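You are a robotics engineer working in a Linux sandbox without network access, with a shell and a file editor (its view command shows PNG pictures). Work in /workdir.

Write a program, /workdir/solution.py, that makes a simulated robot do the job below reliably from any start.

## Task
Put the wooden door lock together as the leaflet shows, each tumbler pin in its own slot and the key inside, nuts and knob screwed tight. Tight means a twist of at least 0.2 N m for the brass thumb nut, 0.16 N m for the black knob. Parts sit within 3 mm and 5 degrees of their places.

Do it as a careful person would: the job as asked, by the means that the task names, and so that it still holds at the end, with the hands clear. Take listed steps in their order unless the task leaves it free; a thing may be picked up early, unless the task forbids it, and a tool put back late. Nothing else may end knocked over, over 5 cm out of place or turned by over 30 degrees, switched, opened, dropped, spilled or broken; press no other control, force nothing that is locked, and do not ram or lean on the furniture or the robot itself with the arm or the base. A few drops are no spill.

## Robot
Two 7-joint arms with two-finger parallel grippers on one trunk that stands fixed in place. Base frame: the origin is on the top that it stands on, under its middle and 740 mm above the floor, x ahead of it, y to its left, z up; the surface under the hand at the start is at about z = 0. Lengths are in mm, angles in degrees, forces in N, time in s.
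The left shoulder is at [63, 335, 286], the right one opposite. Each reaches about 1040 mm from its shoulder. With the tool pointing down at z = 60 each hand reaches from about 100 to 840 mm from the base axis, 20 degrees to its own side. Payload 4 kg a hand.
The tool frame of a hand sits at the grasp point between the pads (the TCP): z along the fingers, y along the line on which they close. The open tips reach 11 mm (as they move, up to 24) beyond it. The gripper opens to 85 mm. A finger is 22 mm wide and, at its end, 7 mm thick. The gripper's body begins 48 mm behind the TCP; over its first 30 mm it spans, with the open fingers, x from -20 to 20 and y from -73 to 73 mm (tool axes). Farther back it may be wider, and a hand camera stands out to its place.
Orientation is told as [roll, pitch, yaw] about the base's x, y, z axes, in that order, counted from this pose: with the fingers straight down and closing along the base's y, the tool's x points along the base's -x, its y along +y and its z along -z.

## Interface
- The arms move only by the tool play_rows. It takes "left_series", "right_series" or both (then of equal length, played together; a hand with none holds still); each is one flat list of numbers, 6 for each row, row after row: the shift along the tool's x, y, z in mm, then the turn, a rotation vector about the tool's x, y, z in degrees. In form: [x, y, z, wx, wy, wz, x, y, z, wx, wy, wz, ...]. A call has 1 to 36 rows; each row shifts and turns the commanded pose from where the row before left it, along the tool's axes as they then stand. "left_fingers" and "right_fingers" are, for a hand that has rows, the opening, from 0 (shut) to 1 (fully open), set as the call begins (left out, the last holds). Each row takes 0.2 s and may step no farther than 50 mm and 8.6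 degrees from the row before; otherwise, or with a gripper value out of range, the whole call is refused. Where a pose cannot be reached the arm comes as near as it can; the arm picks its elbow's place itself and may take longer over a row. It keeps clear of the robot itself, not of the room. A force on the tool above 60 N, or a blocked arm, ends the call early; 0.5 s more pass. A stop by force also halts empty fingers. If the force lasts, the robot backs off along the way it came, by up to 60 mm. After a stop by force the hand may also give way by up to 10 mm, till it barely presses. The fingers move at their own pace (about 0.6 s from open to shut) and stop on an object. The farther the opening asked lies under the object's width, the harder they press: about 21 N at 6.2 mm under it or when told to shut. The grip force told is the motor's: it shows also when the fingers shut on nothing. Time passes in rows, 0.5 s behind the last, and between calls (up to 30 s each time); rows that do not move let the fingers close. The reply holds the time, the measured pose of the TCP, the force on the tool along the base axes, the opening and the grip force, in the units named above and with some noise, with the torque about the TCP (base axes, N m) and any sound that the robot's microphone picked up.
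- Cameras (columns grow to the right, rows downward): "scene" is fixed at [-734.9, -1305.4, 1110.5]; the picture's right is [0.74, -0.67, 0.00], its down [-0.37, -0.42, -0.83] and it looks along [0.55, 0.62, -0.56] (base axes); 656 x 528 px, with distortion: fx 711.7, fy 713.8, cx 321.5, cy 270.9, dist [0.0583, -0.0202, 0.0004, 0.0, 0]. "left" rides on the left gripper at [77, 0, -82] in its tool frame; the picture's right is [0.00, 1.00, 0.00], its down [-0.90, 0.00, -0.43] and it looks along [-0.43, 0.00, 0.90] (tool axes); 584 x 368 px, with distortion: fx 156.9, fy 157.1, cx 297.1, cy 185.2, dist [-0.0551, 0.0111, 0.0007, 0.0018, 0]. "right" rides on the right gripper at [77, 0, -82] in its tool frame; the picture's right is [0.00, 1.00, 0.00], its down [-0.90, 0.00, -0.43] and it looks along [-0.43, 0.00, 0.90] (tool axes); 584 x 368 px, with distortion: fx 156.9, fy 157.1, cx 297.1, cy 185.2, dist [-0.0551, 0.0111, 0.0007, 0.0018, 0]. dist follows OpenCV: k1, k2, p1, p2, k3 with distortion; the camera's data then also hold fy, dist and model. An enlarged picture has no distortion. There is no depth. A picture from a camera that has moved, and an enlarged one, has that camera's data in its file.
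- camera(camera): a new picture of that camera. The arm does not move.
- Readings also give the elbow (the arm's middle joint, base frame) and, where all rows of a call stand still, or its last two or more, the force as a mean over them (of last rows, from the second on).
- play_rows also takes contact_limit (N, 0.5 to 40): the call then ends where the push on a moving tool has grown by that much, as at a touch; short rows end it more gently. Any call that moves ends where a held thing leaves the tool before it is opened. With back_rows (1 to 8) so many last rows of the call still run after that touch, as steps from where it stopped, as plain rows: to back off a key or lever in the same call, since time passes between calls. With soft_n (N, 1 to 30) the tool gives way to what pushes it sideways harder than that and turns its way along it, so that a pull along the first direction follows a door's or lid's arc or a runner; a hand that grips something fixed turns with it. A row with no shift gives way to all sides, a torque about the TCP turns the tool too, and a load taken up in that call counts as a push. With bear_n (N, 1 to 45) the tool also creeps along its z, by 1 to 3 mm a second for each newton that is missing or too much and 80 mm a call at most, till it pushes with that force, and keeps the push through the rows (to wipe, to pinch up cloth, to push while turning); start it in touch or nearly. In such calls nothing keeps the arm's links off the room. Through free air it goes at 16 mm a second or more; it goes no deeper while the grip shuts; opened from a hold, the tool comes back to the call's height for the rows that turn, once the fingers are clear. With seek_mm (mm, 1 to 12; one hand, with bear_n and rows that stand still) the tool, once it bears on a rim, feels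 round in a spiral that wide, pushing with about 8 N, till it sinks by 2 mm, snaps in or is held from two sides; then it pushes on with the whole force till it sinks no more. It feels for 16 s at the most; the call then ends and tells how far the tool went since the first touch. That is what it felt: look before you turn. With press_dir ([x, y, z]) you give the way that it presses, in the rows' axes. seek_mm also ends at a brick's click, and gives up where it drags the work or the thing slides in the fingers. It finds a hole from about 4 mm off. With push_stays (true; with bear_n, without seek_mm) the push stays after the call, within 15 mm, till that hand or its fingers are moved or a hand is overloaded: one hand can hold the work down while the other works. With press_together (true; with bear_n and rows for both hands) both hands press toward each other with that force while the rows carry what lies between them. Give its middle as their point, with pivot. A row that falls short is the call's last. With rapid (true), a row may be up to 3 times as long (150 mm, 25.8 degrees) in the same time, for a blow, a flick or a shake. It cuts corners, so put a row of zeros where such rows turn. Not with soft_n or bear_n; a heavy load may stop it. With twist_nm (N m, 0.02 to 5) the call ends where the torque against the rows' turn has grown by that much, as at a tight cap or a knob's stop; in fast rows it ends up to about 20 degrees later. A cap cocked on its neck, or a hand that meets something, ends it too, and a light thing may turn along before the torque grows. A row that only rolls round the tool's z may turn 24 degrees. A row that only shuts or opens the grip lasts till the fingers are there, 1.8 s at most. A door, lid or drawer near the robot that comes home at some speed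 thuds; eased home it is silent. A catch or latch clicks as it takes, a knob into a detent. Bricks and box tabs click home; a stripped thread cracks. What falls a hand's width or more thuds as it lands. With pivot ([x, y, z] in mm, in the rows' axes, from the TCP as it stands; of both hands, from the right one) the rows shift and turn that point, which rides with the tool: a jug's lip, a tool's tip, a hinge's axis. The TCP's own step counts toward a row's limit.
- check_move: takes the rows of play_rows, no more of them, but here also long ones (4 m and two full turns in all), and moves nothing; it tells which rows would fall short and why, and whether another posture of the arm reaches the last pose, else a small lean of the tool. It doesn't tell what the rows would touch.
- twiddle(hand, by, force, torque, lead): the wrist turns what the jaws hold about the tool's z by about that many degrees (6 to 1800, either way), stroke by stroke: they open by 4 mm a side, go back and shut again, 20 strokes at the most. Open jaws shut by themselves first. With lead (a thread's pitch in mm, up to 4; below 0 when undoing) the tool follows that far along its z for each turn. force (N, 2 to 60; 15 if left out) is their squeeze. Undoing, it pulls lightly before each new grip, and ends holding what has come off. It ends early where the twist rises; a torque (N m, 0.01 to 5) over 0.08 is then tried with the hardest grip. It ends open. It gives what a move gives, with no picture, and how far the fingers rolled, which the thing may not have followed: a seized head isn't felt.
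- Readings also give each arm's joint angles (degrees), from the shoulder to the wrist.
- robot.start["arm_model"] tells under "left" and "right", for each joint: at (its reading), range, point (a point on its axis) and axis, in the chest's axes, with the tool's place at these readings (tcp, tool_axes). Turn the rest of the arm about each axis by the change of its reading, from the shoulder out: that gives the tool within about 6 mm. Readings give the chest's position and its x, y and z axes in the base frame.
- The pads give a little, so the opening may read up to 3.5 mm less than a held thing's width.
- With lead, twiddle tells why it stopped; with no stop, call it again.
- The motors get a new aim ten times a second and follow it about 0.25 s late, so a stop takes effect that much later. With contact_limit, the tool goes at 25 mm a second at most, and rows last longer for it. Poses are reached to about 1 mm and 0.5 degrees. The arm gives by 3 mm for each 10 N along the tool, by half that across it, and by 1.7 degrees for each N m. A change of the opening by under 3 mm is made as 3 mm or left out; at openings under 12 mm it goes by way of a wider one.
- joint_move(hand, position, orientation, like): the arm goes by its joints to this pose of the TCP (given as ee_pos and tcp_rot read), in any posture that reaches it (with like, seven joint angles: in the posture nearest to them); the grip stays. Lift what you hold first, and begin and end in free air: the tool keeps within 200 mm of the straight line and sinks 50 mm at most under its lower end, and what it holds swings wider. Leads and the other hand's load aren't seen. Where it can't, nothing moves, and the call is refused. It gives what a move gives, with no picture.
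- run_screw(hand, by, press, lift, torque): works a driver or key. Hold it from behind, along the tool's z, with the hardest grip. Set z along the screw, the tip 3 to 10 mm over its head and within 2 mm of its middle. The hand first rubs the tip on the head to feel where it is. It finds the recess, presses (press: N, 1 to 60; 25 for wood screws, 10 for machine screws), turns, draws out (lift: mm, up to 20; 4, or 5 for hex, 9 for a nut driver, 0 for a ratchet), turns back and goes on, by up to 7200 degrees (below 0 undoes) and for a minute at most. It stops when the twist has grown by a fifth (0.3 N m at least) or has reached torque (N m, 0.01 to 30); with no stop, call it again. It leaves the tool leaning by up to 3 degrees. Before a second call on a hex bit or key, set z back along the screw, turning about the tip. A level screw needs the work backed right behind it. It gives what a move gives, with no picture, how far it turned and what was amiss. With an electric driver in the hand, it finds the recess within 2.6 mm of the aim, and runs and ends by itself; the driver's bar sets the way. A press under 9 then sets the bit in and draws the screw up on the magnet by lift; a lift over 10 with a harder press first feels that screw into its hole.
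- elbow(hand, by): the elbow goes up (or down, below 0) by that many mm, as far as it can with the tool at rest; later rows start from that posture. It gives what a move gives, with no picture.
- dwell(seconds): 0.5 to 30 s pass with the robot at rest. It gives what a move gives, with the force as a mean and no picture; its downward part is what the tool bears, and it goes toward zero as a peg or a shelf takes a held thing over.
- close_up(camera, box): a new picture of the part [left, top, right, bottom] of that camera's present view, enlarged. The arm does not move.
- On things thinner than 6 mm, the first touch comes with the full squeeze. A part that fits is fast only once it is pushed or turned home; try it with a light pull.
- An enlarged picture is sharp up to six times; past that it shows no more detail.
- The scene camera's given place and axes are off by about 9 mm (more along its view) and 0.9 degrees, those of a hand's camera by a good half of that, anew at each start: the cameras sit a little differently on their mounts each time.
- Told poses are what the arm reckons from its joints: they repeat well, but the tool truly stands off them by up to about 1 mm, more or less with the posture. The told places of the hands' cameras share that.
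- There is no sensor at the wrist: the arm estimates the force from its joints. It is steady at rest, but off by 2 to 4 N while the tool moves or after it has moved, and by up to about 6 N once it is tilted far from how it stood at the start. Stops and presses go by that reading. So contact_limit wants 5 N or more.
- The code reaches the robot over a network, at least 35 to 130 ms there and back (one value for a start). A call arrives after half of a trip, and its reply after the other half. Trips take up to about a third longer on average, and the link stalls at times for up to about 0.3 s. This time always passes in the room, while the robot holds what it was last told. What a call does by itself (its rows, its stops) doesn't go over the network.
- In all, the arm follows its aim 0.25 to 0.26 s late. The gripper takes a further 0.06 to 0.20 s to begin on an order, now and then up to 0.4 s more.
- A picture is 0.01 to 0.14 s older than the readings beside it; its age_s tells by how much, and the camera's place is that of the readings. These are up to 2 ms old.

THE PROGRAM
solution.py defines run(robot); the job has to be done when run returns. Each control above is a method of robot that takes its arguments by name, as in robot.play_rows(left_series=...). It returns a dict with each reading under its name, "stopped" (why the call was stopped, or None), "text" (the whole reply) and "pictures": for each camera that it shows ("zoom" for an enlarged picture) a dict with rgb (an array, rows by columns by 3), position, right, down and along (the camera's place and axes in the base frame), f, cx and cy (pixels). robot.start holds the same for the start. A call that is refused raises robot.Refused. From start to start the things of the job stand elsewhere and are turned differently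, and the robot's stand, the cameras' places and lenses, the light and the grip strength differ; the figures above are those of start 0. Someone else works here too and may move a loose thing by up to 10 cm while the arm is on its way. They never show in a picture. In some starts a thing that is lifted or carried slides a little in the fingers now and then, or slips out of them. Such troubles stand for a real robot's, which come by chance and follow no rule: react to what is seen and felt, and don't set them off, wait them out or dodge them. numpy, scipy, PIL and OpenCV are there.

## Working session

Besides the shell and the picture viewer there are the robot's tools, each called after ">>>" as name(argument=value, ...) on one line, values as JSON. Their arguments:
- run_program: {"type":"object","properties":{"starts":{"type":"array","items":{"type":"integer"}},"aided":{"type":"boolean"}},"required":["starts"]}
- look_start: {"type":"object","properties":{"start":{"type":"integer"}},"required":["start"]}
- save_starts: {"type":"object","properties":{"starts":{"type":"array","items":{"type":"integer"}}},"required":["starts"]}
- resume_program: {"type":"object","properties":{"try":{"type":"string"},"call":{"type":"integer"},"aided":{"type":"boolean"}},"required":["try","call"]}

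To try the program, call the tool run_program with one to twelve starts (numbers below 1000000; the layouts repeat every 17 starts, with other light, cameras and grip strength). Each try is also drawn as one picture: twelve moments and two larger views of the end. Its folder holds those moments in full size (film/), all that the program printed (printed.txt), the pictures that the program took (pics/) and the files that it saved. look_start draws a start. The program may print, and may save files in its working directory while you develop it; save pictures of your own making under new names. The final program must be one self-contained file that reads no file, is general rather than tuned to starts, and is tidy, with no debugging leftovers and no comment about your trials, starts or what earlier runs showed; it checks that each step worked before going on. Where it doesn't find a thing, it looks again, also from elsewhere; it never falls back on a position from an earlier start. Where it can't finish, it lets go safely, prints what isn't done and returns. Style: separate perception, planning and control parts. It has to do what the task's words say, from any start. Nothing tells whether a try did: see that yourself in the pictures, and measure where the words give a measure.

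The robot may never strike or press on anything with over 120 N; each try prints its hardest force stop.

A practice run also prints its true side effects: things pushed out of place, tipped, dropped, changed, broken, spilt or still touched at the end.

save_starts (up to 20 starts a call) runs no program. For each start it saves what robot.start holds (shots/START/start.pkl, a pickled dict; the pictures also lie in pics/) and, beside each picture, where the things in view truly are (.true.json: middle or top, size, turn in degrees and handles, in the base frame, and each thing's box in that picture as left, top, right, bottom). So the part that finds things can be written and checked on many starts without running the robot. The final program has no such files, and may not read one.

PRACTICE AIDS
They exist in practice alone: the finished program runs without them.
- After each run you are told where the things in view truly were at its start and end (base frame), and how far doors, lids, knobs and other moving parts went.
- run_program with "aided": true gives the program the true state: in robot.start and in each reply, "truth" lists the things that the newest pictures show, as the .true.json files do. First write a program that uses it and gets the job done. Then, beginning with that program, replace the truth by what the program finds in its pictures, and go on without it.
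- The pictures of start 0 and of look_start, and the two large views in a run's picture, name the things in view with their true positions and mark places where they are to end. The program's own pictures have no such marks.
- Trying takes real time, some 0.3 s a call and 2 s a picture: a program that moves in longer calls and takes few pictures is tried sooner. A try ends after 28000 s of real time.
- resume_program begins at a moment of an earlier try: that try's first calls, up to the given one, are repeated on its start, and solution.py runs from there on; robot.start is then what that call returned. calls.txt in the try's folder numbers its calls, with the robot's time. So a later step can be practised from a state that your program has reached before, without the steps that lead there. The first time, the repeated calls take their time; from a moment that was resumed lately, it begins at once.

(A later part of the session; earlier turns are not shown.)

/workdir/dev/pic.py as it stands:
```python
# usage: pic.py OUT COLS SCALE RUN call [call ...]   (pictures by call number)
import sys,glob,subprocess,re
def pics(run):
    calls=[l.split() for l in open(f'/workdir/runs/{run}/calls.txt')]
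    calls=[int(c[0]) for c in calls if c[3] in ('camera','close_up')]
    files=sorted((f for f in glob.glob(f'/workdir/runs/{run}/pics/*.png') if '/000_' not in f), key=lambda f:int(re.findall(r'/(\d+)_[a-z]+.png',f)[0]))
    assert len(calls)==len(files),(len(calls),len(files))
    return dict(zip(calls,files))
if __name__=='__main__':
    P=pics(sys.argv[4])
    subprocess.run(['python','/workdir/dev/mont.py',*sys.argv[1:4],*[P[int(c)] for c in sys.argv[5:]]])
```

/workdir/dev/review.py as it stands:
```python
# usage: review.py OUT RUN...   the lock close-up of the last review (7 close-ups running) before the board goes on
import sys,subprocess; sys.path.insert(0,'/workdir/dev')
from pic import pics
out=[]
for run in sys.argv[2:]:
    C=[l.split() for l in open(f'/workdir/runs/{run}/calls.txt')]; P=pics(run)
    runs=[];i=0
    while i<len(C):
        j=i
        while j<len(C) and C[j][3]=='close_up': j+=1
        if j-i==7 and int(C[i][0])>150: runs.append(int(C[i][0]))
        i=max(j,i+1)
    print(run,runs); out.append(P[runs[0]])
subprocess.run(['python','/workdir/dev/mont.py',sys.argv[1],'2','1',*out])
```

View /tmp/rev.png

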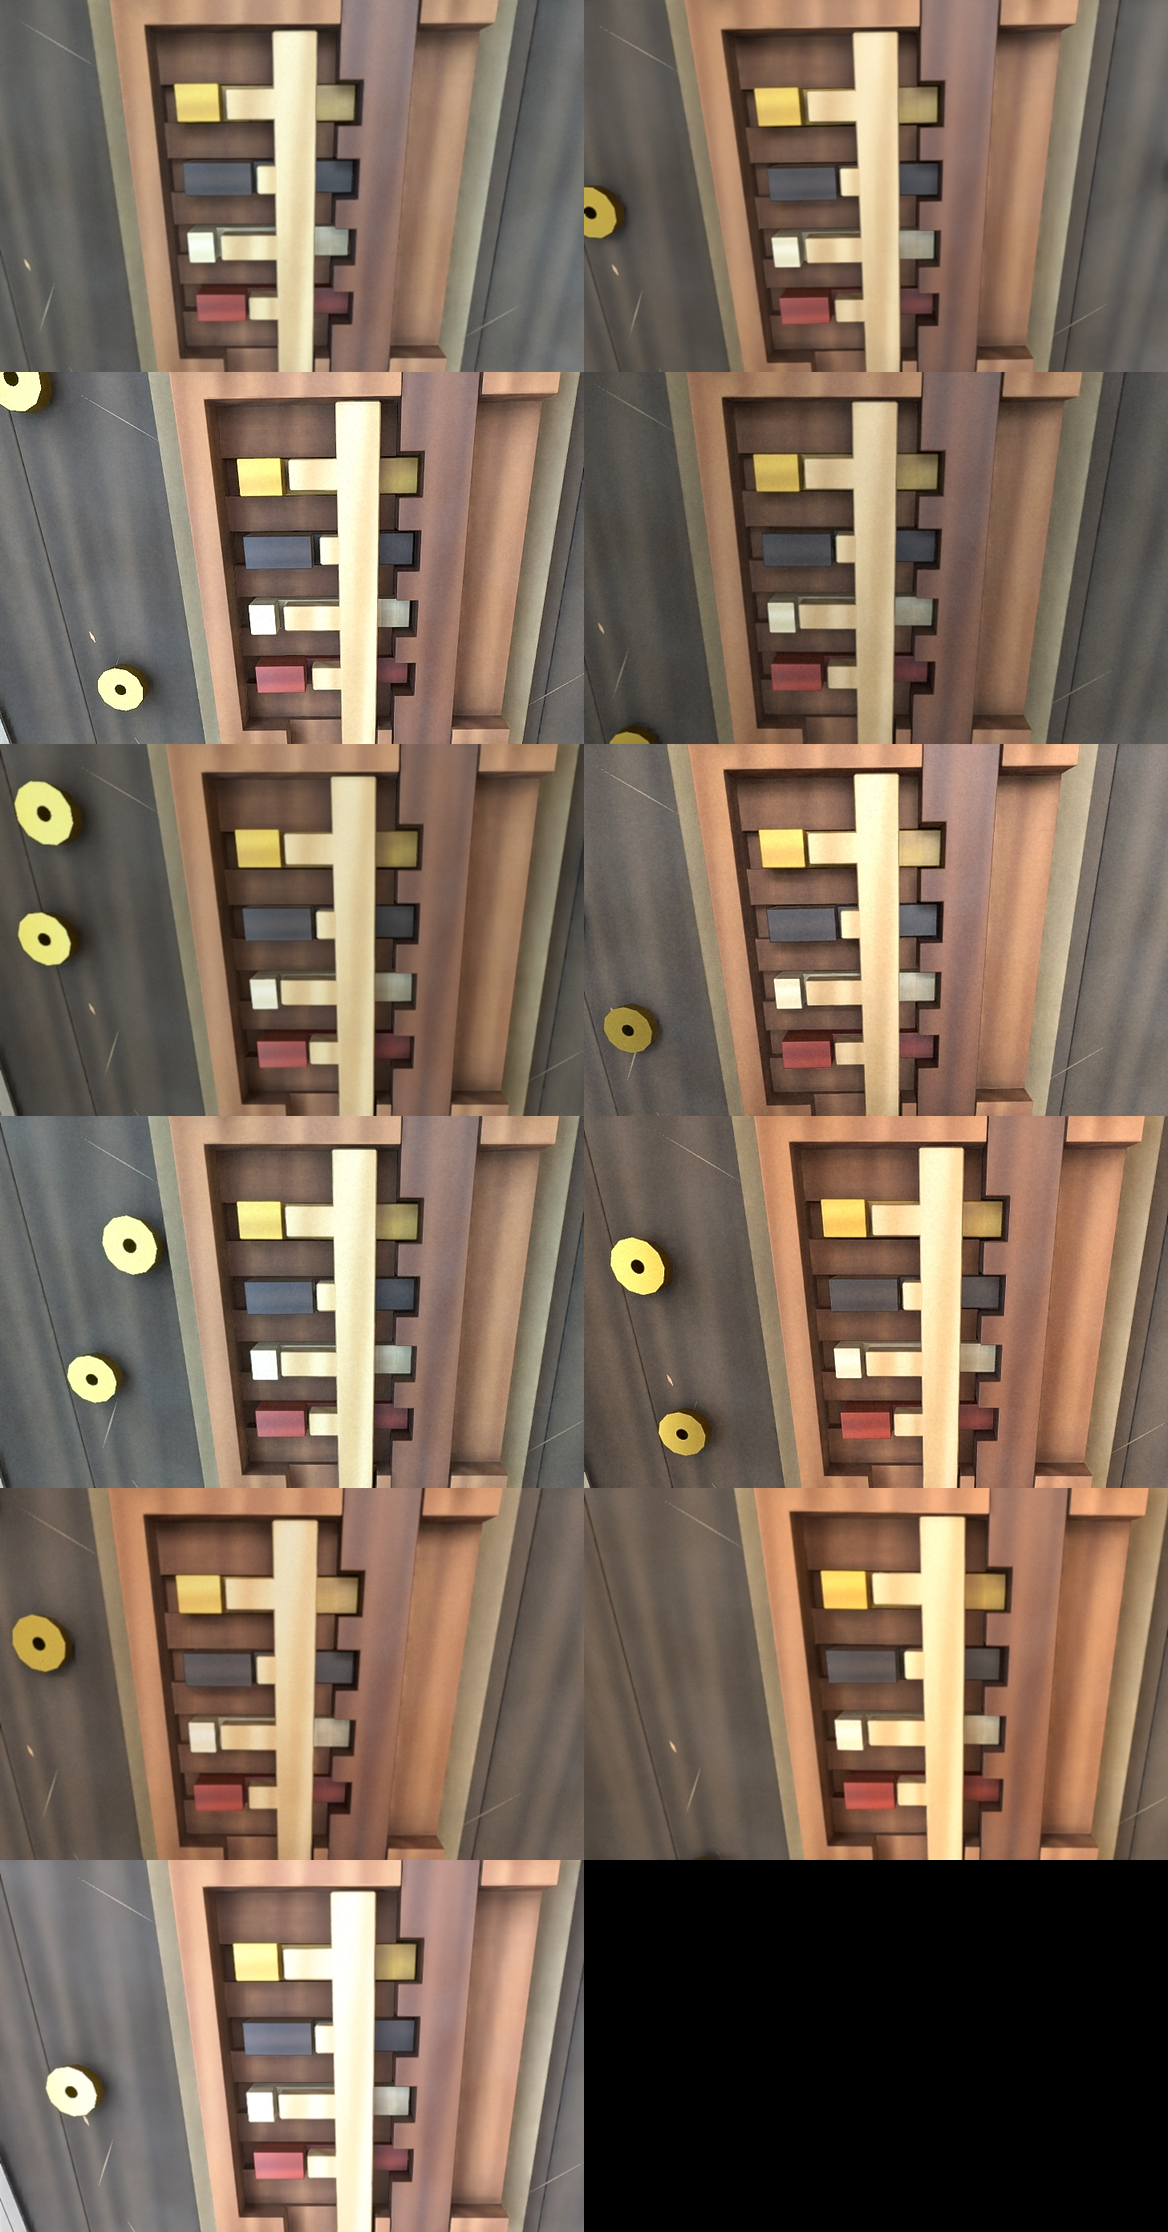

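>>> run_program(starts=[162,164,165,166,167,168,169,170,171,172,173,174])

```text
start 162: the program ran to its end; ended at 1683 s after 1065 calls; force stops 0; side effects: none; picture: runs/055_start162/film.png
truly, at the start (base frame, mm): notched sliding bar middle [360.0, 271.0, 18.0], turned -1.0 degrees; red tumbler pin middle [167.0, 54.0, 12.0], turned -117.0 degrees; cream tumbler pin middle [475.0, 355.0, 12.0], turned 94.0 degrees; black tumbler pin middle [241.0, 347.0, 12.0], turned -71.0 degrees; yellow tumbler pin middle [331.0, 192.0, 12.0], turned 107.0 degrees; toothed wooden key middle [403.0, 48.0, 6.0], turned -170.0 degrees; lock front board middle [302.0, -462.0, 15.0], turned 73.0 degrees; brass thumb nut middle [575.0, -429.0, 7.0], turned -132.0 degrees; brass thumb nut middle [496.0, -275.0, 7.0], turned 27.0 degrees; brass thumb nut middle [470.0, -73.0, 7.0], turned -99.0 degrees; brass thumb nut middle [494.0, -175.0, 7.0], turned 33.0 degrees; black knob middle [323.0, 409.0, 16.0], turned -80.0 degrees; lock leaflet middle [641.0, -85.0, 133.0], turned -89.0 degrees
truly, at the end (base frame, mm): notched sliding bar middle [315.0, -156.0, 42.0], turned -90.0 degrees; red tumbler pin middle [360.0, -95.0, 36.0], turned -89.0 degrees; cream tumbler pin middle [360.0, -125.0, 36.0], turned -90.0 degrees; black tumbler pin middle [361.0, -155.0, 36.0], turned -89.0 degrees; yellow tumbler pin middle [359.0, -185.0, 36.0], turned -90.0 degrees; toothed wooden key middle [357.0, -91.0, 42.0], turned -90.0 degrees; lock front board middle [346.0, -140.0, 64.0], turned -90.0 degrees; brass thumb nut middle [404.0, -228.0, 68.0], turned -125.0 degrees; brass thumb nut middle [286.0, -52.0, 68.0], turned 13.0 degrees; brass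 thumb nut middle [404.0, -52.0, 69.0], turned -92.0 degrees; brass thumb nut middle [286.0, -228.0, 68.0], turned -32.0 degrees; black knob middle [314.0, -286.0, 64.0], turned -159.0 degrees; louvre slat middle [320.0, -760.0, 30.0], turned 76.0 degrees
The nut bears a twist of 0.45 N m.
The nut bears a twist of 0.41 N m.
The nut bears a twist of 0.35 N m.
The nut bears a twist of 0.34 N m.
The knob bears a twist of 0.31 N m.
All parts of the lock are in.

start 164: the program ran to its end; ended at 1901 s after 1109 calls; force stops 0; side effects: none; picture: runs/055_start164/film.png
truly, at the start (base frame, mm): notched sliding bar middle [419.0, 335.0, 18.0], turned -13.0 degrees; red tumbler pin middle [218.0, -156.0, 12.0], turned -153.0 degrees; cream tumbler pin middle [386.0, 101.0, 12.0], turned -67.0 degrees; black tumbler pin middle [131.0, 201.0, 12.0], turned 126.0 degrees; yellow tumbler pin middle [506.0, 110.0, 12.0], turned 18.0 degrees; toothed wooden key middle [518.0, -124.0, 6.0], turned -89.0 degrees; lock front board middle [294.0, -569.0, 15.0], turned 124.0 degrees; brass thumb nut middle [196.0, -269.0, 7.0], turned -143.0 degrees; brass thumb nut middle [500.0, -345.0, 7.0], turned -16.0 degrees; brass thumb nut middle [459.0, -510.0, 7.0], turned 25.0 degrees; brass thumb nut middle [650.0, -470.0, 7.0], turned 167.0 degrees; black knob middle [218.0, 102.0, 16.0], turned 177.0 degrees; lock leaflet middle [670.0, -166.0, 133.0], turned -93.0 degrees; cover bead middle [345.0, -731.0, 6.0], turned 0.0 degrees; cover bead middle [345.0, -795.0, 6.0], turned 0.0 degrees; corner peg middle [472.0, -869.0, 35.0], turned -90.0 degrees
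truly, at the end (base frame, mm): notched sliding bar middle [315.0, -256.0, 42.0], turned -90.0 degrees; cream tumbler pin middle [360.0, -225.0, 36.0], turned -90.0 degrees; yellow tumbler pin middle [361.0, -285.0, 36.0], turned -90.0 degrees; toothed wooden key middle [357.0, -192.0, 42.0], turned -90.0 degrees; lock front board middle [346.0, -240.0, 64.0], turned -90.0 degrees; brass thumb nut middle [286.0, -152.0, 68.0], turned -154.0 degrees; brass thumb nut middle [404.0, -152.0, 68.0], turned -5.0 degrees; brass thumb nut middle [286.0, -328.0, 68.0], turned 30.0 degrees; brass thumb nut middle [404.0, -328.0, 68.0], turned 152.0 degrees; black knob middle [315.0, -386.0, 64.0], turned 86.0 degrees
Trying again: the bar has been moved.
Trying again: the left arm was stopped: stopped in row 5 (left hand): the held thing left the tool; the commanded pose is now the measured one.
The nut bears a twist of 0.47 N m.
The nut bears a twist of 0.50 N m.
The nut bears a twist of 0.49 N m.
The nut bears a twist of 0.50 N m.
The knob bears a twist of 0.43 N m.
All parts of the lock are in.

start 165: the program ran to its end; ended at 2143 s after 1431 calls; force stops 0; side effects: none; picture: runs/055_start165/film.png
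truly, at the start (base frame, mm): notched sliding bar middle [418.0, 392.0, 18.0], turned -166.0 degrees; red tumbler pin middle [408.0, 205.0, 12.0], turned -101.0 degrees; cream tumbler pin middle [218.0, 13.0, 12.0], turned -49.0 degrees; black tumbler pin middle [208.0, 250.0, 12.0], turned -28.0 degrees; yellow tumbler pin middle [470.0, -58.0, 12.0], turned -4.0 degrees; toothed wooden key middle [385.0, 99.0, 6.0], turned -4.0 degrees; lock front board middle [279.0, -448.0, 15.0], turned -69.0 degrees; brass thumb nut middle [534.0, -24.0, 7.0], turned 7.0 degrees; brass thumb nut middle [528.0, -138.0, 7.0], turned -69.0 degrees; brass thumb nut middle [516.0, -318.0, 7.0], turned -25.0 degrees; brass thumb nut middle [159.0, -228.0, 7.0], turned -78.0 degrees; black knob middle [610.0, 221.0, 16.0], turned -106.0 degrees; lock leaflet middle [679.0, -141.0, 133.0], turned -91.0 degrees
truly, at the end (base frame, mm): notched sliding bar middle [315.0, -155.0, 42.0], turned -90.0 degrees; red tumbler pin middle [360.0, -95.0, 36.0], turned -90.0 degrees; cream tumbler pin middle [360.0, -125.0, 36.0], turned -90.0 degrees; black tumbler pin middle [360.0, -155.0, 36.0], turned -90.0 degrees; yellow tumbler pin middle [359.0, -185.0, 36.0], turned -90.0 degrees; toothed wooden key middle [358.0, -91.0, 42.0], turned -90.0 degrees; lock front board middle [345.0, -140.0, 64.0], turned 90.0 degrees; brass thumb nut middle [286.0, -228.0, 69.0], turned -42.0 degrees; brass thumb nut middle [404.0, -52.0, 69.0], turned -66.0 degrees; brass thumb nut middle [404.0, -228.0, 69.0], turned -29.0 degrees; brass thumb nut middle [286.0, -52.0, 69.0], turned -177.0 degrees; black knob middle [314.0, -285.0, 64.0], turned -167.0 degrees; louvre slat middle [320.0, -760.0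, 30.0], turned 76.0 degrees
Trying again: the front board has been moved.
The nut bears a twist of 0.39 N m.
The nut bears a twist of 0.42 N m.
The nut bears a twist of 0.32 N m.
Trying again: the left arm was stopped: stopped in row 5 (left hand): the held thing left the tool; the commanded pose is now the measured one.
Trying again: the right arm was stopped: stopped (right hand): the held thing left the tool; the commanded pose is now the measured one.
Trying again: the left arm was stopped: stopped in row 4 (left hand): the held thing left the tool; the commanded pose is now the measured one.
The nut bears a twist of 0.33 N m.
The knob bears a twist of 0.28 N m.
All parts of the lock are in.

start 166: the program ran to its end; ended at 1981 s after 1185 calls; force stops 0; side effects: none; picture: runs/055_start166/film.png
truly, at the start (base frame, mm): notched sliding bar middle [393.0, 312.0, 18.0], turned -3.0 degrees; red tumbler pin middle [480.0, 97.0, 12.0], turned -120.0 degrees; cream tumbler pin middle [233.0, 173.0, 12.0], turned -108.0 degrees; black tumbler pin middle [219.0, 45.0, 12.0], turned -54.0 degrees; yellow tumbler pin middle [422.0, 404.0, 12.0], turned 36.0 degrees; toothed wooden key middle [389.0, 17.0, 6.0], turned 4.0 degrees; lock front board middle [482.0, -523.0, 15.0], turned -20.0 degrees; brass thumb nut middle [488.0, -280.0, 7.0], turned -88.0 degrees; brass thumb nut middle [478.0, -177.0, 7.0], turned -43.0 degrees; brass thumb nut middle [209.0, -406.0, 7.0], turned -38.0 degrees; brass thumb nut middle [480.0, -354.0, 7.0], turned 39.0 degrees; black knob middle [476.0, 234.0, 16.0], turned -91.0 degrees; cover bead middle [345.0, -681.0, 6.0], turned 0.0 degrees; lock leaflet middle [665.0, -114.0, 133.0],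 turned -93.0 degrees; cover bead middle [345.0, -745.0, 6.0], turned 0.0 degrees; corner peg middle [472.0, -819.0, 35.0], turned -90.0 degrees
truly, at the end (base frame, mm): notched sliding bar middle [315.0, -206.0, 42.0], turned -90.0 degrees; red tumbler pin middle [360.0, -145.0, 36.0], turned -90.0 degrees; cream tumbler pin middle [360.0, -175.0, 36.0], turned -90.0 degrees; black tumbler pin middle [360.0, -205.0, 36.0], turned -90.0 degrees; yellow tumbler pin middle [360.0, -235.0, 36.0], turned -90.0 degrees; toothed wooden key middle [358.0, -141.0, 42.0], turned -90.0 degrees; lock front board middle [345.0, -190.0, 64.0], turned 90.0 degrees; brass thumb nut middle [286.0, -278.0, 68.0], turned -104.0 degrees; brass thumb nut middle [404.0, -102.0, 69.0], turned -54.0 degrees; brass thumb nut middle [286.0, -102.0, 68.0], turned -19.0 degrees; brass thumb nut middle [404.0, -278.0, 68.0], turned 26.0 degrees; black knob middle [314.0, -336.0, 64.0], turned -151.0 degrees
Trying again: the black pin has been moved.
The nut bears a twist of 0.44 N m.
The nut bears a twist of 0.41 N m.
The nut bears a twist of 0.40 N m.
The nut bears a twist of 0.46 N m.
The knob bears a twist of 0.34 N m.
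All parts of the lock are in.

start 167: the program ran to its end; ended at 2138 s after 1323 calls; force stops 0; side effects: none; picture: runs/055_start167/film.png
truly, at the start (base frame, mm): notched sliding bar middle [492.0, 299.0, 18.0], turned 26.0 degrees; red tumbler pin middle [416.0, 160.0, 12.0], turned -20.0 degrees; cream tumbler pin middle [421.0, 436.0, 12.0], turned 118.0 degrees; black tumbler pin middle [195.0, -84.0, 12.0], turned 31.0 degrees; yellow tumbler pin middle [180.0, 247.0, 12.0], turned 138.0 degrees; toothed wooden key middle [365.0, 70.0, 6.0], turned -2.0 degrees; lock front board middle [243.0, -417.0, 15.0], turned 110.0 degrees; brass thumb nut middle [481.0, -156.0, 7.0], turned -147.0 degrees; brass thumb nut middle [454.0, -289.0, 7.0], turned 37.0 degrees; brass thumb nut middle [562.0, -463.0, 7.0], turned 169.0 degrees; brass thumb nut middle [647.0, -376.0, 7.0], turned -1.0 degrees; black knob middle [220.0, 362.0, 16.0], turned -60.0 degrees; lock leaflet middle [628.0, -98.0, 133.0], turned -94.0 degrees; cover bead middle [345.0, -631.0, 6.0], turned 0.0 degrees; cover bead middle [345.0, -695.0, 6.0], turned 0.0 degrees; corner peg middle [472.0, -769.0, 35.0], turned -90.0 degrees
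truly, at the end (base frame, mm): notched sliding bar middle [315.0, -156.0, 42.0], turned -90.0 degrees; red tumbler pin middle [359.0, -95.0, 36.0], turned -91.0 degrees; cream tumbler pin middle [359.0, -125.0, 36.0], turned -90.0 degrees; toothed wooden key middle [357.0, -91.0, 42.0], turned -90.0 degrees; lock front board middle [345.0, -140.0, 64.0], turned 90.0 degrees; brass thumb nut middle [404.0, -52.0, 69.0], turned -174.0 degrees; brass thumb nut middle [286.0, -228.0, 68.0], turned 41.0 degrees; brass thumb nut middle [404.0, -228.0, 68.0], turned 171.0 degrees; brass thumb nut middle [286.0, -52.0, 68.0], turned 88.0 degrees; black knob middle [314.0, -286.0, 64.0], turned 29.0 degrees; louvre slat middle [320.0, -760.0, 30.0], turned 76.0 degrees
Trying again: the left arm was stopped: stopped in row 5 (left hand): the held thing left the tool; the commanded pose is now the measured one.
Trying again: the left arm was stopped: stopped (left hand): the held thing left the tool; the commanded pose is now the measured one.
Trying again: the left arm was stopped: stopped in row 5 (left hand): the held thing left the tool; the commanded pose is now the measured one.
Trying again: the bar has been moved.
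The nut bears a twist of 0.43 N m.
The nut bears a twist of 0.44 N m.
The nut bears a twist of 0.47 N m.
The nut bears a twist of 0.47 N m.
The knob bears a twist of 0.47 N m.
All parts of the lock are in.

start 168: the program ran to its end; ended at 1849 s after 1159 calls; force stops 0; side effects: none; picture: runs/055_start168/film.png
truly, at the start (base frame, mm): notched sliding bar middle [274.0, 706.0, 18.0], turned -88.0 degrees; red tumbler pin middle [564.0, 598.0, 12.0], turned 176.0 degrees; cream tumbler pin middle [180.0, 613.0, 12.0], turned -9.0 degrees; black tumbler pin middle [362.0, 817.0, 12.0], turned -27.0 degrees; yellow tumbler pin middle [452.0, 856.0, 12.0], turned -137.0 degrees; toothed wooden key middle [386.0, 486.0, 6.0], turned 167.0 degrees; lock front board middle [186.0, 0.0, 15.0], turned -118.0 degrees; brass thumb nut middle [480.0, 312.0, 7.0], turned 110.0 degrees; brass thumb nut middle [484.0, 176.0, 7.0], turned 54.0 degrees; brass thumb nut middle [479.0, 18.0, 7.0], turned 120.0 degrees; brass thumb nut middle [515.0, -48.0, 7.0], turned -134.0 degrees; black knob middle [413.0, 694.0, 16.0], turned 115.0 degrees; lock leaflet middle [656.0, 318.0, 133.0], turned -88.0 degrees
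truly, at the end (base frame, mm): notched sliding bar middle [315.0, 245.0, 42.0], turned -90.0 degrees; red tumbler pin middle [359.0, 305.0, 36.0], turned -90.0 degrees; cream tumbler pin middle [361.0, 275.0, 36.0], turned -90.0 degrees; black tumbler pin middle [361.0, 245.0, 36.0], turned -90.0 degrees; yellow tumbler pin middle [360.0, 215.0, 36.0], turned -90.0 degrees; toothed wooden key middle [357.0, 309.0, 42.0], turned -90.0 degrees; lock front board middle [345.0, 260.0, 64.0], turned -90.0 degrees; brass thumb nut middle [404.0, 348.0, 69.0], turned 96.0 degrees; brass thumb nut middle [404.0, 172.0, 68.0], turned 42.0 degrees; brass thumb nut middle [286.0, 172.0, 68.0], turned 108.0 degrees; brass thumb nut middle [286.0, 348.0, 68.0], turned -114.0 degrees; black knob middle [314.0, 115.0, 64.0], turned 26.0 degrees; louvre slat middle [320.0, -360.0, 30.0], turned 76.0 degrees; louvre slat middle [320.0, -390.0, 30.0], turned 76.0 degrees; louvre slat middle [320.0, -420.0, 30.0], turned 76.0 degrees; louvre slat middle [320.0, -450.0, 30.0], turned 76.0 degrees
Trying again: the yellow pin has been moved.
The nut bears a twist of 0.40 N m.
The nut bears a twist of 0.49 N m.
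The nut bears a twist of 0.40 N m.
The nut bears a twist of 0.40 N m.
The knob bears a twist of 0.37 N m.
All parts of the lock are in.

start 169: the program ran to its end; ended at 2786 s after 1847 calls; force stops 0; side effects: none; picture: runs/055_start169/film.png
truly, at the start (base frame, mm): notched sliding bar middle [428.0, 344.0, 18.0], turned -14.0 degrees; red tumbler pin middle [388.0, 188.0, 12.0], turned 132.0 degrees; cream tumbler pin middle [273.0, 191.0, 12.0], turned -88.0 degrees; black tumbler pin middle [189.0, 354.0, 12.0], turned -143.0 degrees; yellow tumbler pin middle [204.0, 120.0, 12.0], turned -14.0 degrees; toothed wooden key middle [364.0, 57.0, 6.0], turned -1.0 degrees; lock front board middle [222.0, -434.0, 15.0], turned 73.0 degrees; brass thumb nut middle [546.0, -389.0, 7.0], turned -87.0 degrees; brass thumb nut middle [486.0, -149.0, 7.0], turned -160.0 degrees; brass thumb nut middle [473.0, -232.0, 7.0], turned 10.0 degrees; brass thumb nut middle [443.0, -280.0, 7.0], turned 180.0 degrees; black knob middle [472.0, 129.0, 16.0], turned -54.0 degrees; lock leaflet middle [631.0, -89.0, 133.0], turned -91.0 degrees
truly, at the end (base frame, mm): notched sliding bar middle [265.0, -155.0, 42.0], turned -90.0 degrees; red tumbler pin middle [310.0, -95.0, 36.0], turned -90.0 degrees; cream tumbler pin middle [310.0, -125.0, 36.0], turned -90.0 degrees; black tumbler pin middle [311.0, -155.0, 36.0], turned -90.0 degrees; yellow tumbler pin middle [311.0, -185.0, 36.0], turned -90.0 degrees; toothed wooden key middle [307.0, -91.0, 42.0], turned -90.0 degrees; lock front board middle [295.0, -141.0, 64.0], turned 90.0 degrees; brass thumb nut middle [236.0, -52.0, 69.0], turned -51.0 degrees; brass thumb nut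 middle [236.0, -228.0, 69.0], turned 157.0 degrees; brass thumb nut middle [354.0, -52.0, 69.0], turned 34.0 degrees; brass thumb nut middle [354.0, -228.0, 69.0], turned 173.0 degrees; black knob middle [264.0, -285.0, 64.0], turned -100.0 degrees; louvre slat middle [270.0, -760.0, 30.0], turned 76.0 degrees; cover bead middle [295.0, -631.0, 6.0], turned 0.0 degrees; louvre slat middle [270.0, -790.0, 30.0], turned 76.0 degrees; cover bead middle [295.0, -695.0, 6.0], turned 0.0 degrees
Trying again: the fingers met something on their way to the bar.
Trying again: the left arm was stopped: stopped in row 5 (left hand): the held thing left the tool; the commanded pose is now the measured one.
Trying again: the left arm was stopped: stopped (left hand): the held thing left the tool; the commanded pose is now the measured one.
Trying again: the right arm was stopped: stopped (right hand): the held thing left the tool; the commanded pose is now the measured one.
The nut bears a twist of 0.37 N m.
The nut bears a twist of 0.25 N m.
The nut bears a twist of 0.22 N m.
The nut bears a twist of 0.26 N m.
The nut bears a twist of 0.23 N m.
The nut bears a twist of 0.24 N m.
The knob bears a twist of 0.26 N m.
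All parts of the lock are in.

start 170: the program ran to its end; ended at 2343 s after 1577 calls; force stops 0; side effects: none; picture: runs/055_start170/film.png
truly, at the start (base frame, mm): notched sliding bar middle [447.0, 275.0, 18.0], turned 3.0 degrees; red tumbler pin middle [469.0, 53.0, 12.0], turned -162.0 degrees; cream tumbler pin middle [180.0, 76.0, 12.0], turned 168.0 degrees; black tumbler pin middle [366.0, 193.0, 12.0], turned 105.0 degrees; yellow tumbler pin middle [500.0, -41.0, 12.0], turned -51.0 degrees; toothed wooden key middle [295.0, -24.0, 6.0], turned 4.0 degrees; lock front board middle [216.0, -513.0, 15.0], turned -59.0 degrees; brass thumb nut middle [489.0, -383.0, 7.0], turned -28.0 degrees; brass thumb nut middle [498.0, -466.0, 7.0], turned -67.0 degrees; brass thumb nut middle [498.0, -239.0, 7.0], turned -20.0 degrees; brass thumb nut middle [185.0, -256.0, 7.0], turned 135.0 degrees; black knob middle [207.0, 239.0, 16.0], turned 56.0 degrees; lock leaflet middle [678.0, -223.0, 133.0], turned -89.0 degrees; cover bead middle [345.0, -731.0, 6.0], turned 0.0 degrees
truly, at the end (base frame, mm): notched sliding bar middle [315.0, -257.0, 42.0], turned -90.0 degrees; red tumbler pin middle [360.0, -195.0, 36.0], turned -89.0 degrees; cream tumbler pin middle [360.0, -225.0, 36.0], turned -89.0 degrees; black tumbler pin middle [359.0, -255.0, 36.0], turned -89.0 degrees; yellow tumbler pin middle [360.0, -285.0, 36.0], turned -89.0 degrees; toothed wooden key middle [357.0, -191.0, 42.0], turned -90.0 degrees; lock front board middle [345.0, -241.0, 64.0], turned 90.0 degrees; brass thumb nut middle [286.0, -328.0, 69.0], turned -36.0 degrees; brass thumb nut middle [404.0, -328.0, 68.0], turned -81.0 degrees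; brass thumb nut middle [404.0, -152.0, 69.0], turned -10.0 degrees; brass thumb nut middle [286.0, -152.0, 69.0], turned 125.0 degrees; black knob middle [314.0, -387.0, 64.0], turned -33.0 degrees
Trying again: the black pin has been moved.
The nut bears a twist of 0.28 N m.
The nut bears a twist of 0.27 N m.
The nut bears a twist of 0.23 N m.
The nut bears a twist of 0.22 N m.
The nut bears a twist of 0.29 N m.
The knob bears a twist of 0.25 N m.
The knob bears a twist of 0.31 N m.
All parts of the lock are in.

start 171: the program ran to its end; ended at 1926 s after 1201 calls; force stops 0; side effects: none; picture: runs/055_start171/film.png
truly, at the start (base frame, mm): notched sliding bar middle [162.0, 78.0, 18.0], turned 94.0 degrees; red tumbler pin middle [263.0, 105.0, 12.0], turned -95.0 degrees; cream tumbler pin middle [80.0, -24.0, 12.0], turned -169.0 degrees; black tumbler pin middle [444.0, 145.0, 12.0], turned 14.0 degrees; yellow tumbler pin middle [249.0, 154.0, 12.0], turned -114.0 degrees; toothed wooden key middle [359.0, 53.0, 6.0], turned -90.0 degrees; lock front board middle [933.0, -72.0, 15.0], turned 115.0 degrees; brass thumb nut middle [676.0, 152.0, 7.0], turned -80.0 degrees; brass thumb nut middle [527.0, 135.0, 7.0], turned -27.0 degrees; brass thumb nut middle [729.0, -200.0, 7.0], turned -138.0 degrees; brass thumb nut middle [782.0, -106.0, 7.0], turned 98.0 degrees; black knob middle [72.0, 122.0, 16.0], turned -59.0 degrees; lock leaflet middle [481.0, 313.0, 133.0], turned 1.0 degrees
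truly, at the end (base frame, mm): notched sliding bar middle [603.0, -35.0, 42.0], turned 0.0 degrees; red tumbler pin middle [545.0, 10.0, 36.0], turned -1.0 degrees; black tumbler pin middle [605.0, 10.0, 36.0], turned -1.0 degrees; yellow tumbler pin middle [635.0, 10.0, 36.0], turned -1.0 degrees; toothed wooden key middle [541.0, 7.0, 42.0], turned 0.0 degrees; lock front board middle [589.0, -5.0, 64.0], turned 180.0 degrees; brass thumb nut middle [678.0, 54.0, 69.0], turned -118.0 degrees; brass thumb nut middle [502.0, 54.0, 69.0], turned -33.0 degrees; brass thumb nut middle [678.0, -64.0, 68.0], turned -149.0 degrees; brass thumb nut middle [502.0, -64.0, 69.0], turned 93.0 degrees; black knob middle [733.0, -35.0, 64.0], turned -119.0 degrees; lock leaflet middle [481.0, 313.0, 133.0], turned 1.0 degrees
Trying again: the red pin has been moved.
The nut bears a twist of 0.31 N m.
The nut bears a twist of 0.37 N m.
The nut bears a twist of 0.28 N m.
The nut bears a twist of 0.33 N m.
The knob bears a twist of 0.30 N m.
All parts of the lock are in.

start 172: the program ran to its end; ended at 1704 s after 1086 calls; force stops 0; side effects: none; picture: runs/055_start172/film.png
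truly, at the start (base frame, mm): notched sliding bar middle [314.0, 310.0, 18.0], turned 9.0 degrees; red tumbler pin middle [149.0, 159.0, 12.0], turned -31.0 degrees; cream tumbler pin middle [620.0, 153.0, 12.0], turned -77.0 degrees; black tumbler pin middle [488.0, 154.0, 12.0], turned 78.0 degrees; yellow tumbler pin middle [490.0, 404.0, 12.0], turned 32.0 degrees; toothed wooden key middle [274.0, 70.0, 6.0], turned -4.0 degrees; lock front board middle [336.0, -428.0, 15.0], turned -82.0 degrees; brass thumb nut middle [470.0, 41.0, 7.0], turned -116.0 degrees; brass thumb nut middle [520.0, -258.0, 7.0], turned -102.0 degrees; brass thumb nut middle [492.0, -34.0, 7.0], turned 32.0 degrees; brass thumb nut middle [557.0, -438.0, 7.0], turned 117.0 degrees; black knob middle [420.0, 209.0, 16.0], turned 146.0 degrees; lock leaflet middle [659.0, -113.0, 133.0], turned -90.0 degrees
truly, at the end (base frame, mm): notched sliding bar middle [315.0, -156.0, 42.0], turned -90.0 degrees; red tumbler pin middle [361.0, -95.0, 36.0], turned -90.0 degrees; cream tumbler pin middle [360.0, -125.0, 36.0], turned -90.0 degrees; black tumbler pin middle [359.0, -155.0, 36.0], turned -89.0 degrees; yellow tumbler pin middle [360.0, -185.0, 36.0], turned -90.0 degrees; toothed wooden key middle [357.0, -92.0, 42.0], turned -90.0 degrees; lock front board middle [346.0, -140.0, 64.0], turned 90.0 degrees; brass thumb nut middle [404.0, -52.0, 69.0], turned -147.0 degrees; brass thumb nut middle [286.0, -52.0, 68.0], turned -130.0 degrees; brass thumb nut middle [286.0, -228.0, 68.0], turned -36.0 degrees; brass thumb nut middle [404.0, -228.0, 68.0], turned 118.0 degrees; black knob middle [314.0, -286.0, 64.0], turned 106.0 degrees; louvre slat middle [320.0, -760.0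, 30.0], turned 76.0 degrees
Trying again: the left arm was stopped: stopped in row 5 (left hand): the held thing left the tool; the commanded pose is now the measured one.
The nut bears a twist of 0.43 N m.
The nut bears a twist of 0.37 N m.
The nut bears a twist of 0.42 N m.
The nut bears a twist of 0.44 N m.
The knob bears a twist of 0.38 N m.
All parts of the lock are in.

start 173: the program ran to its end; ended at 1831 s after 1176 calls; force stops 0; side effects: none; picture: runs/055_start173/film.png
truly, at the start (base frame, mm): notched sliding bar middle [427.0, 316.0, 18.0], turned -1.0 degrees; red tumbler pin middle [156.0, 236.0, 12.0], turned 22.0 degrees; cream tumbler pin middle [584.0, 196.0, 12.0], turned 136.0 degrees; black tumbler pin middle [409.0, 368.0, 12.0], turned 102.0 degrees; yellow tumbler pin middle [304.0, 167.0, 12.0], turned 57.0 degrees; toothed wooden key middle [251.0, 60.0, 6.0], turned -2.0 degrees; lock front board middle [388.0, -462.0, 15.0], turned -53.0 degrees; brass thumb nut middle [493.0, -201.0, 7.0], turned -48.0 degrees; brass thumb nut middle [222.0, -182.0, 7.0], turned 26.0 degrees; brass thumb nut middle [509.0, -145.0, 7.0], turned 81.0 degrees; brass thumb nut middle [559.0, -388.0, 7.0], turned -132.0 degrees; black knob middle [234.0, 347.0, 16.0], turned 136.0 degrees; lock leaflet middle [657.0, -104.0, 133.0], turned -91.0 degrees
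truly, at the end (base frame, mm): notched sliding bar middle [315.0, -155.0, 42.0], turned -90.0 degrees; red tumbler pin middle [360.0, -95.0, 36.0], turned -91.0 degrees; cream tumbler pin middle [360.0, -125.0, 36.0], turned -91.0 degrees; black tumbler pin middle [360.0, -155.0, 36.0], turned -90.0 degrees; yellow tumbler pin middle [360.0, -185.0, 36.0], turned -90.0 degrees; toothed wooden key middle [357.0, -92.0, 42.0], turned -90.0 degrees; lock front board middle [346.0, -140.0, 64.0], turned 90.0 degrees; brass thumb nut middle [286.0, -228.0, 69.0], turned -97.0 degrees; brass thumb nut middle [286.0, -52.0, 69.0], turned -38.0 degrees; brass thumb nut middle [404.0, -52.0, 69.0], turned 72.0 degrees; brass thumb nut middle [404.0, -228.0, 69.0], turned -137.0 degrees; black knob middle [314.0, -285.0, 64.0], turned -134.0 degrees; louvre slat middle [320.0, -760.0, 30.0], turned 76.0 degrees
The nut bears a twist of 0.34 N m.
The nut bears a twist of 0.31 N m.
The nut bears a twist of 0.32 N m.
The nut bears a twist of 0.33 N m.
The knob bears a twist of 0.29 N m.
All parts of the lock are in.

start 174: the program ran to its end; ended at 2118 s after 1193 calls; force stops 0; side effects: none; picture: runs/055_start174/film.png
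truly, at the start (base frame, mm): notched sliding bar middle [166.0, 153.0, 18.0], turned 77.0 degrees; red tumbler pin middle [-10.0, -91.0, 12.0], turned 52.0 degrees; cream tumbler pin middle [-108.0, -76.0, 12.0], turned -15.0 degrees; black tumbler pin middle [308.0, 169.0, 12.0], turned 101.0 degrees; yellow tumbler pin middle [247.0, -208.0, 12.0], turned 42.0 degrees; toothed wooden key middle [269.0, -26.0, 6.0], turned 92.0 degrees; lock front board middle [800.0, -49.0, 15.0], turned -125.0 degrees; brass thumb nut middle [448.0, 138.0, 7.0], turned 86.0 degrees; brass thumb nut middle [346.0, 112.0, 7.0], turned 141.0 degrees; brass thumb nut middle [790.0, 133.0, 7.0], turned 99.0 degrees; brass thumb nut middle [508.0, 165.0, 7.0], turned 54.0 degrees; black knob middle [134.0, -112.0, 16.0], turned -133.0 degrees; lock leaflet middle [478.0, 331.0, 133.0], turned 0.0 degrees
truly, at the end (base frame, mm): notched sliding bar middle [505.0, -35.0, 42.0], turned 0.0 degrees; black tumbler pin middle [505.0, 9.0, 36.0], turned 1.0 degrees; yellow tumbler pin middle [535.0, 9.0, 36.0], turned 1.0 degrees; toothed wooden key middle [441.0, 7.0, 42.0], turned 0.0 degrees; lock front board middle [489.0, -4.0, 64.0], turned 180.0 degrees; brass thumb nut middle [402.0, 54.0, 69.0], turned 51.0 degrees; brass thumb nut middle [578.0, -64.0, 68.0], turned 70.0 degrees; brass thumb nut middle [578.0, 54.0, 68.0], turned 56.0 degrees; brass thumb nut middle [402.0, -64.0, 68.0], turned -49.0 degrees; black knob middle [635.0, -35.0, 64.0], turned -88.0 degrees; lock leaflet middle [478.0, 331.0, 133.0], turned 0.0 degrees
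Trying again: the red pin has been moved.
The nut bears a twist of 0.38 N m.
Trying again: the right arm was stopped: stopped (right hand): the held thing left the tool; the commanded pose is now the measured one.
The nut bears a twist of 0.45 N m.
The nut bears a twist of 0.39 N m.
The nut bears a twist of 0.47 N m.
The knob bears a twist of 0.40 N m.
All parts of the lock are in.
```

```bash
cd /workdir; OMP_NUM_THREADS=1 python dev/review.py /tmp/rev.png $(ls runs | grep ^055_); grep -ln twiddle dev/*.py runs/*/solution.py 2>/dev/null | head; ls dev; ls runs/055_start169/film; tail -3 runs/055_start169/calls.txt; cat dev/mont.py
```

```text
055_start162 [214]
055_start164 [246]
055_start165 [202]
055_start166 [232]
055_start167 [324]
055_start168 [225]
055_start169 [238, 483]
055_start170 [243]
055_start171 [228]
055_start172 [254]
055_start173 [201]
055_start174 [261]
dev/x_torque.py
runs/010_start0/solution.py
runs/019_start34/solution.py
__pycache__
base.py
body_107.py
body_el.py
body_el2.py
body_knob.py
common.py
e1.py
e13a.py
e13b.py
e2.py
ed.py
final.py
final_029.py
final_036.py
final_046.py
final_052.py
final_053.py
kin.py
locks.pkl
m_leaf.py
m_leaf2.py
m_lock.py
m_parts.py
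mc
meas.py
mkresume.py
mksynth.py
mont.py
names.py
pic.py
prog.py
real.pkl
rel2.py
review.py
s.sh
src_036
src_037
src_038
src_044
src_045
src_052
src_053
src_ctx10
src_ctx11a
src_ctx3
src_ctx7
src_ctx9
syn
synth.py
t.py
t_100.py
t_107.py
t_110.py
t_b61.py
t_bench.py
t_bench2.py
t_black.py
t_black2.py
t_blas.py
t_board.py
t_cal.py
t_cal2.py
t_cal3.py
t_chain.py
t_cmp.py
t_col.py
t_crop.py
t_dbg.py
t_drop.py
t_elbow.py
t_false.py
t_find.py
t_find2.py
t_first.py
t_g2.py
t_g3.py
t_g4.py
t_gap.py
t_gauge.py
t_held.py
t_hid.py
t_key.py
t_knob.py
t_leaf.py
t_lock.py
t_mc.py
t_param.py
t_perch.py
t_plan.py
t_r67.py
t_rank.py
t_relief.py
t_roll.py
t_route.py
t_route2.py
t_state.py
t_stereo.py
t_sup.py
t_sw.py
t_syn.py
t_tint.py
t_top.py
t_tumble.py
t_view.py
t_way.py
tri.py
v.py
x_torque.py
00_0s.png
01_106s.png
02_167s.png
03_336s.png
04_469s.png
05_672s.png
06_976s.png
07_1335s.png
08_1744s.png
09_2146s.png
10_2504s.png
11_2786s.png
1845 2781.3 s close_up
1846 2784.0 s joint_move
1847 2786.4 s joint_move
import sys,pickle
from PIL import Image
out,cols,scale=sys.argv[1],int(sys.argv[2]),float(sys.argv[3])
ims=[]
for f in sys.argv[4:]:
    im=Image.fromarray(pickle.load(open(f,'rb'))['rgb']) if f.endswith('pkl') else Image.open(f).convert('RGB')
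    ims.append(im.resize((int(im.width*scale),int(im.height*scale)),Image.LANCZOS) if scale!=1 else im)
w=max(i.width for i in ims);h=max(i.height for i in ims)
M=Image.new('RGB',(w*cols,h*((len(ims)+cols-1)//cols)))
for i,im in enumerate(ims): M.paste(im,((i%cols)*w,(i//cols)*h))
M.save(out)
```

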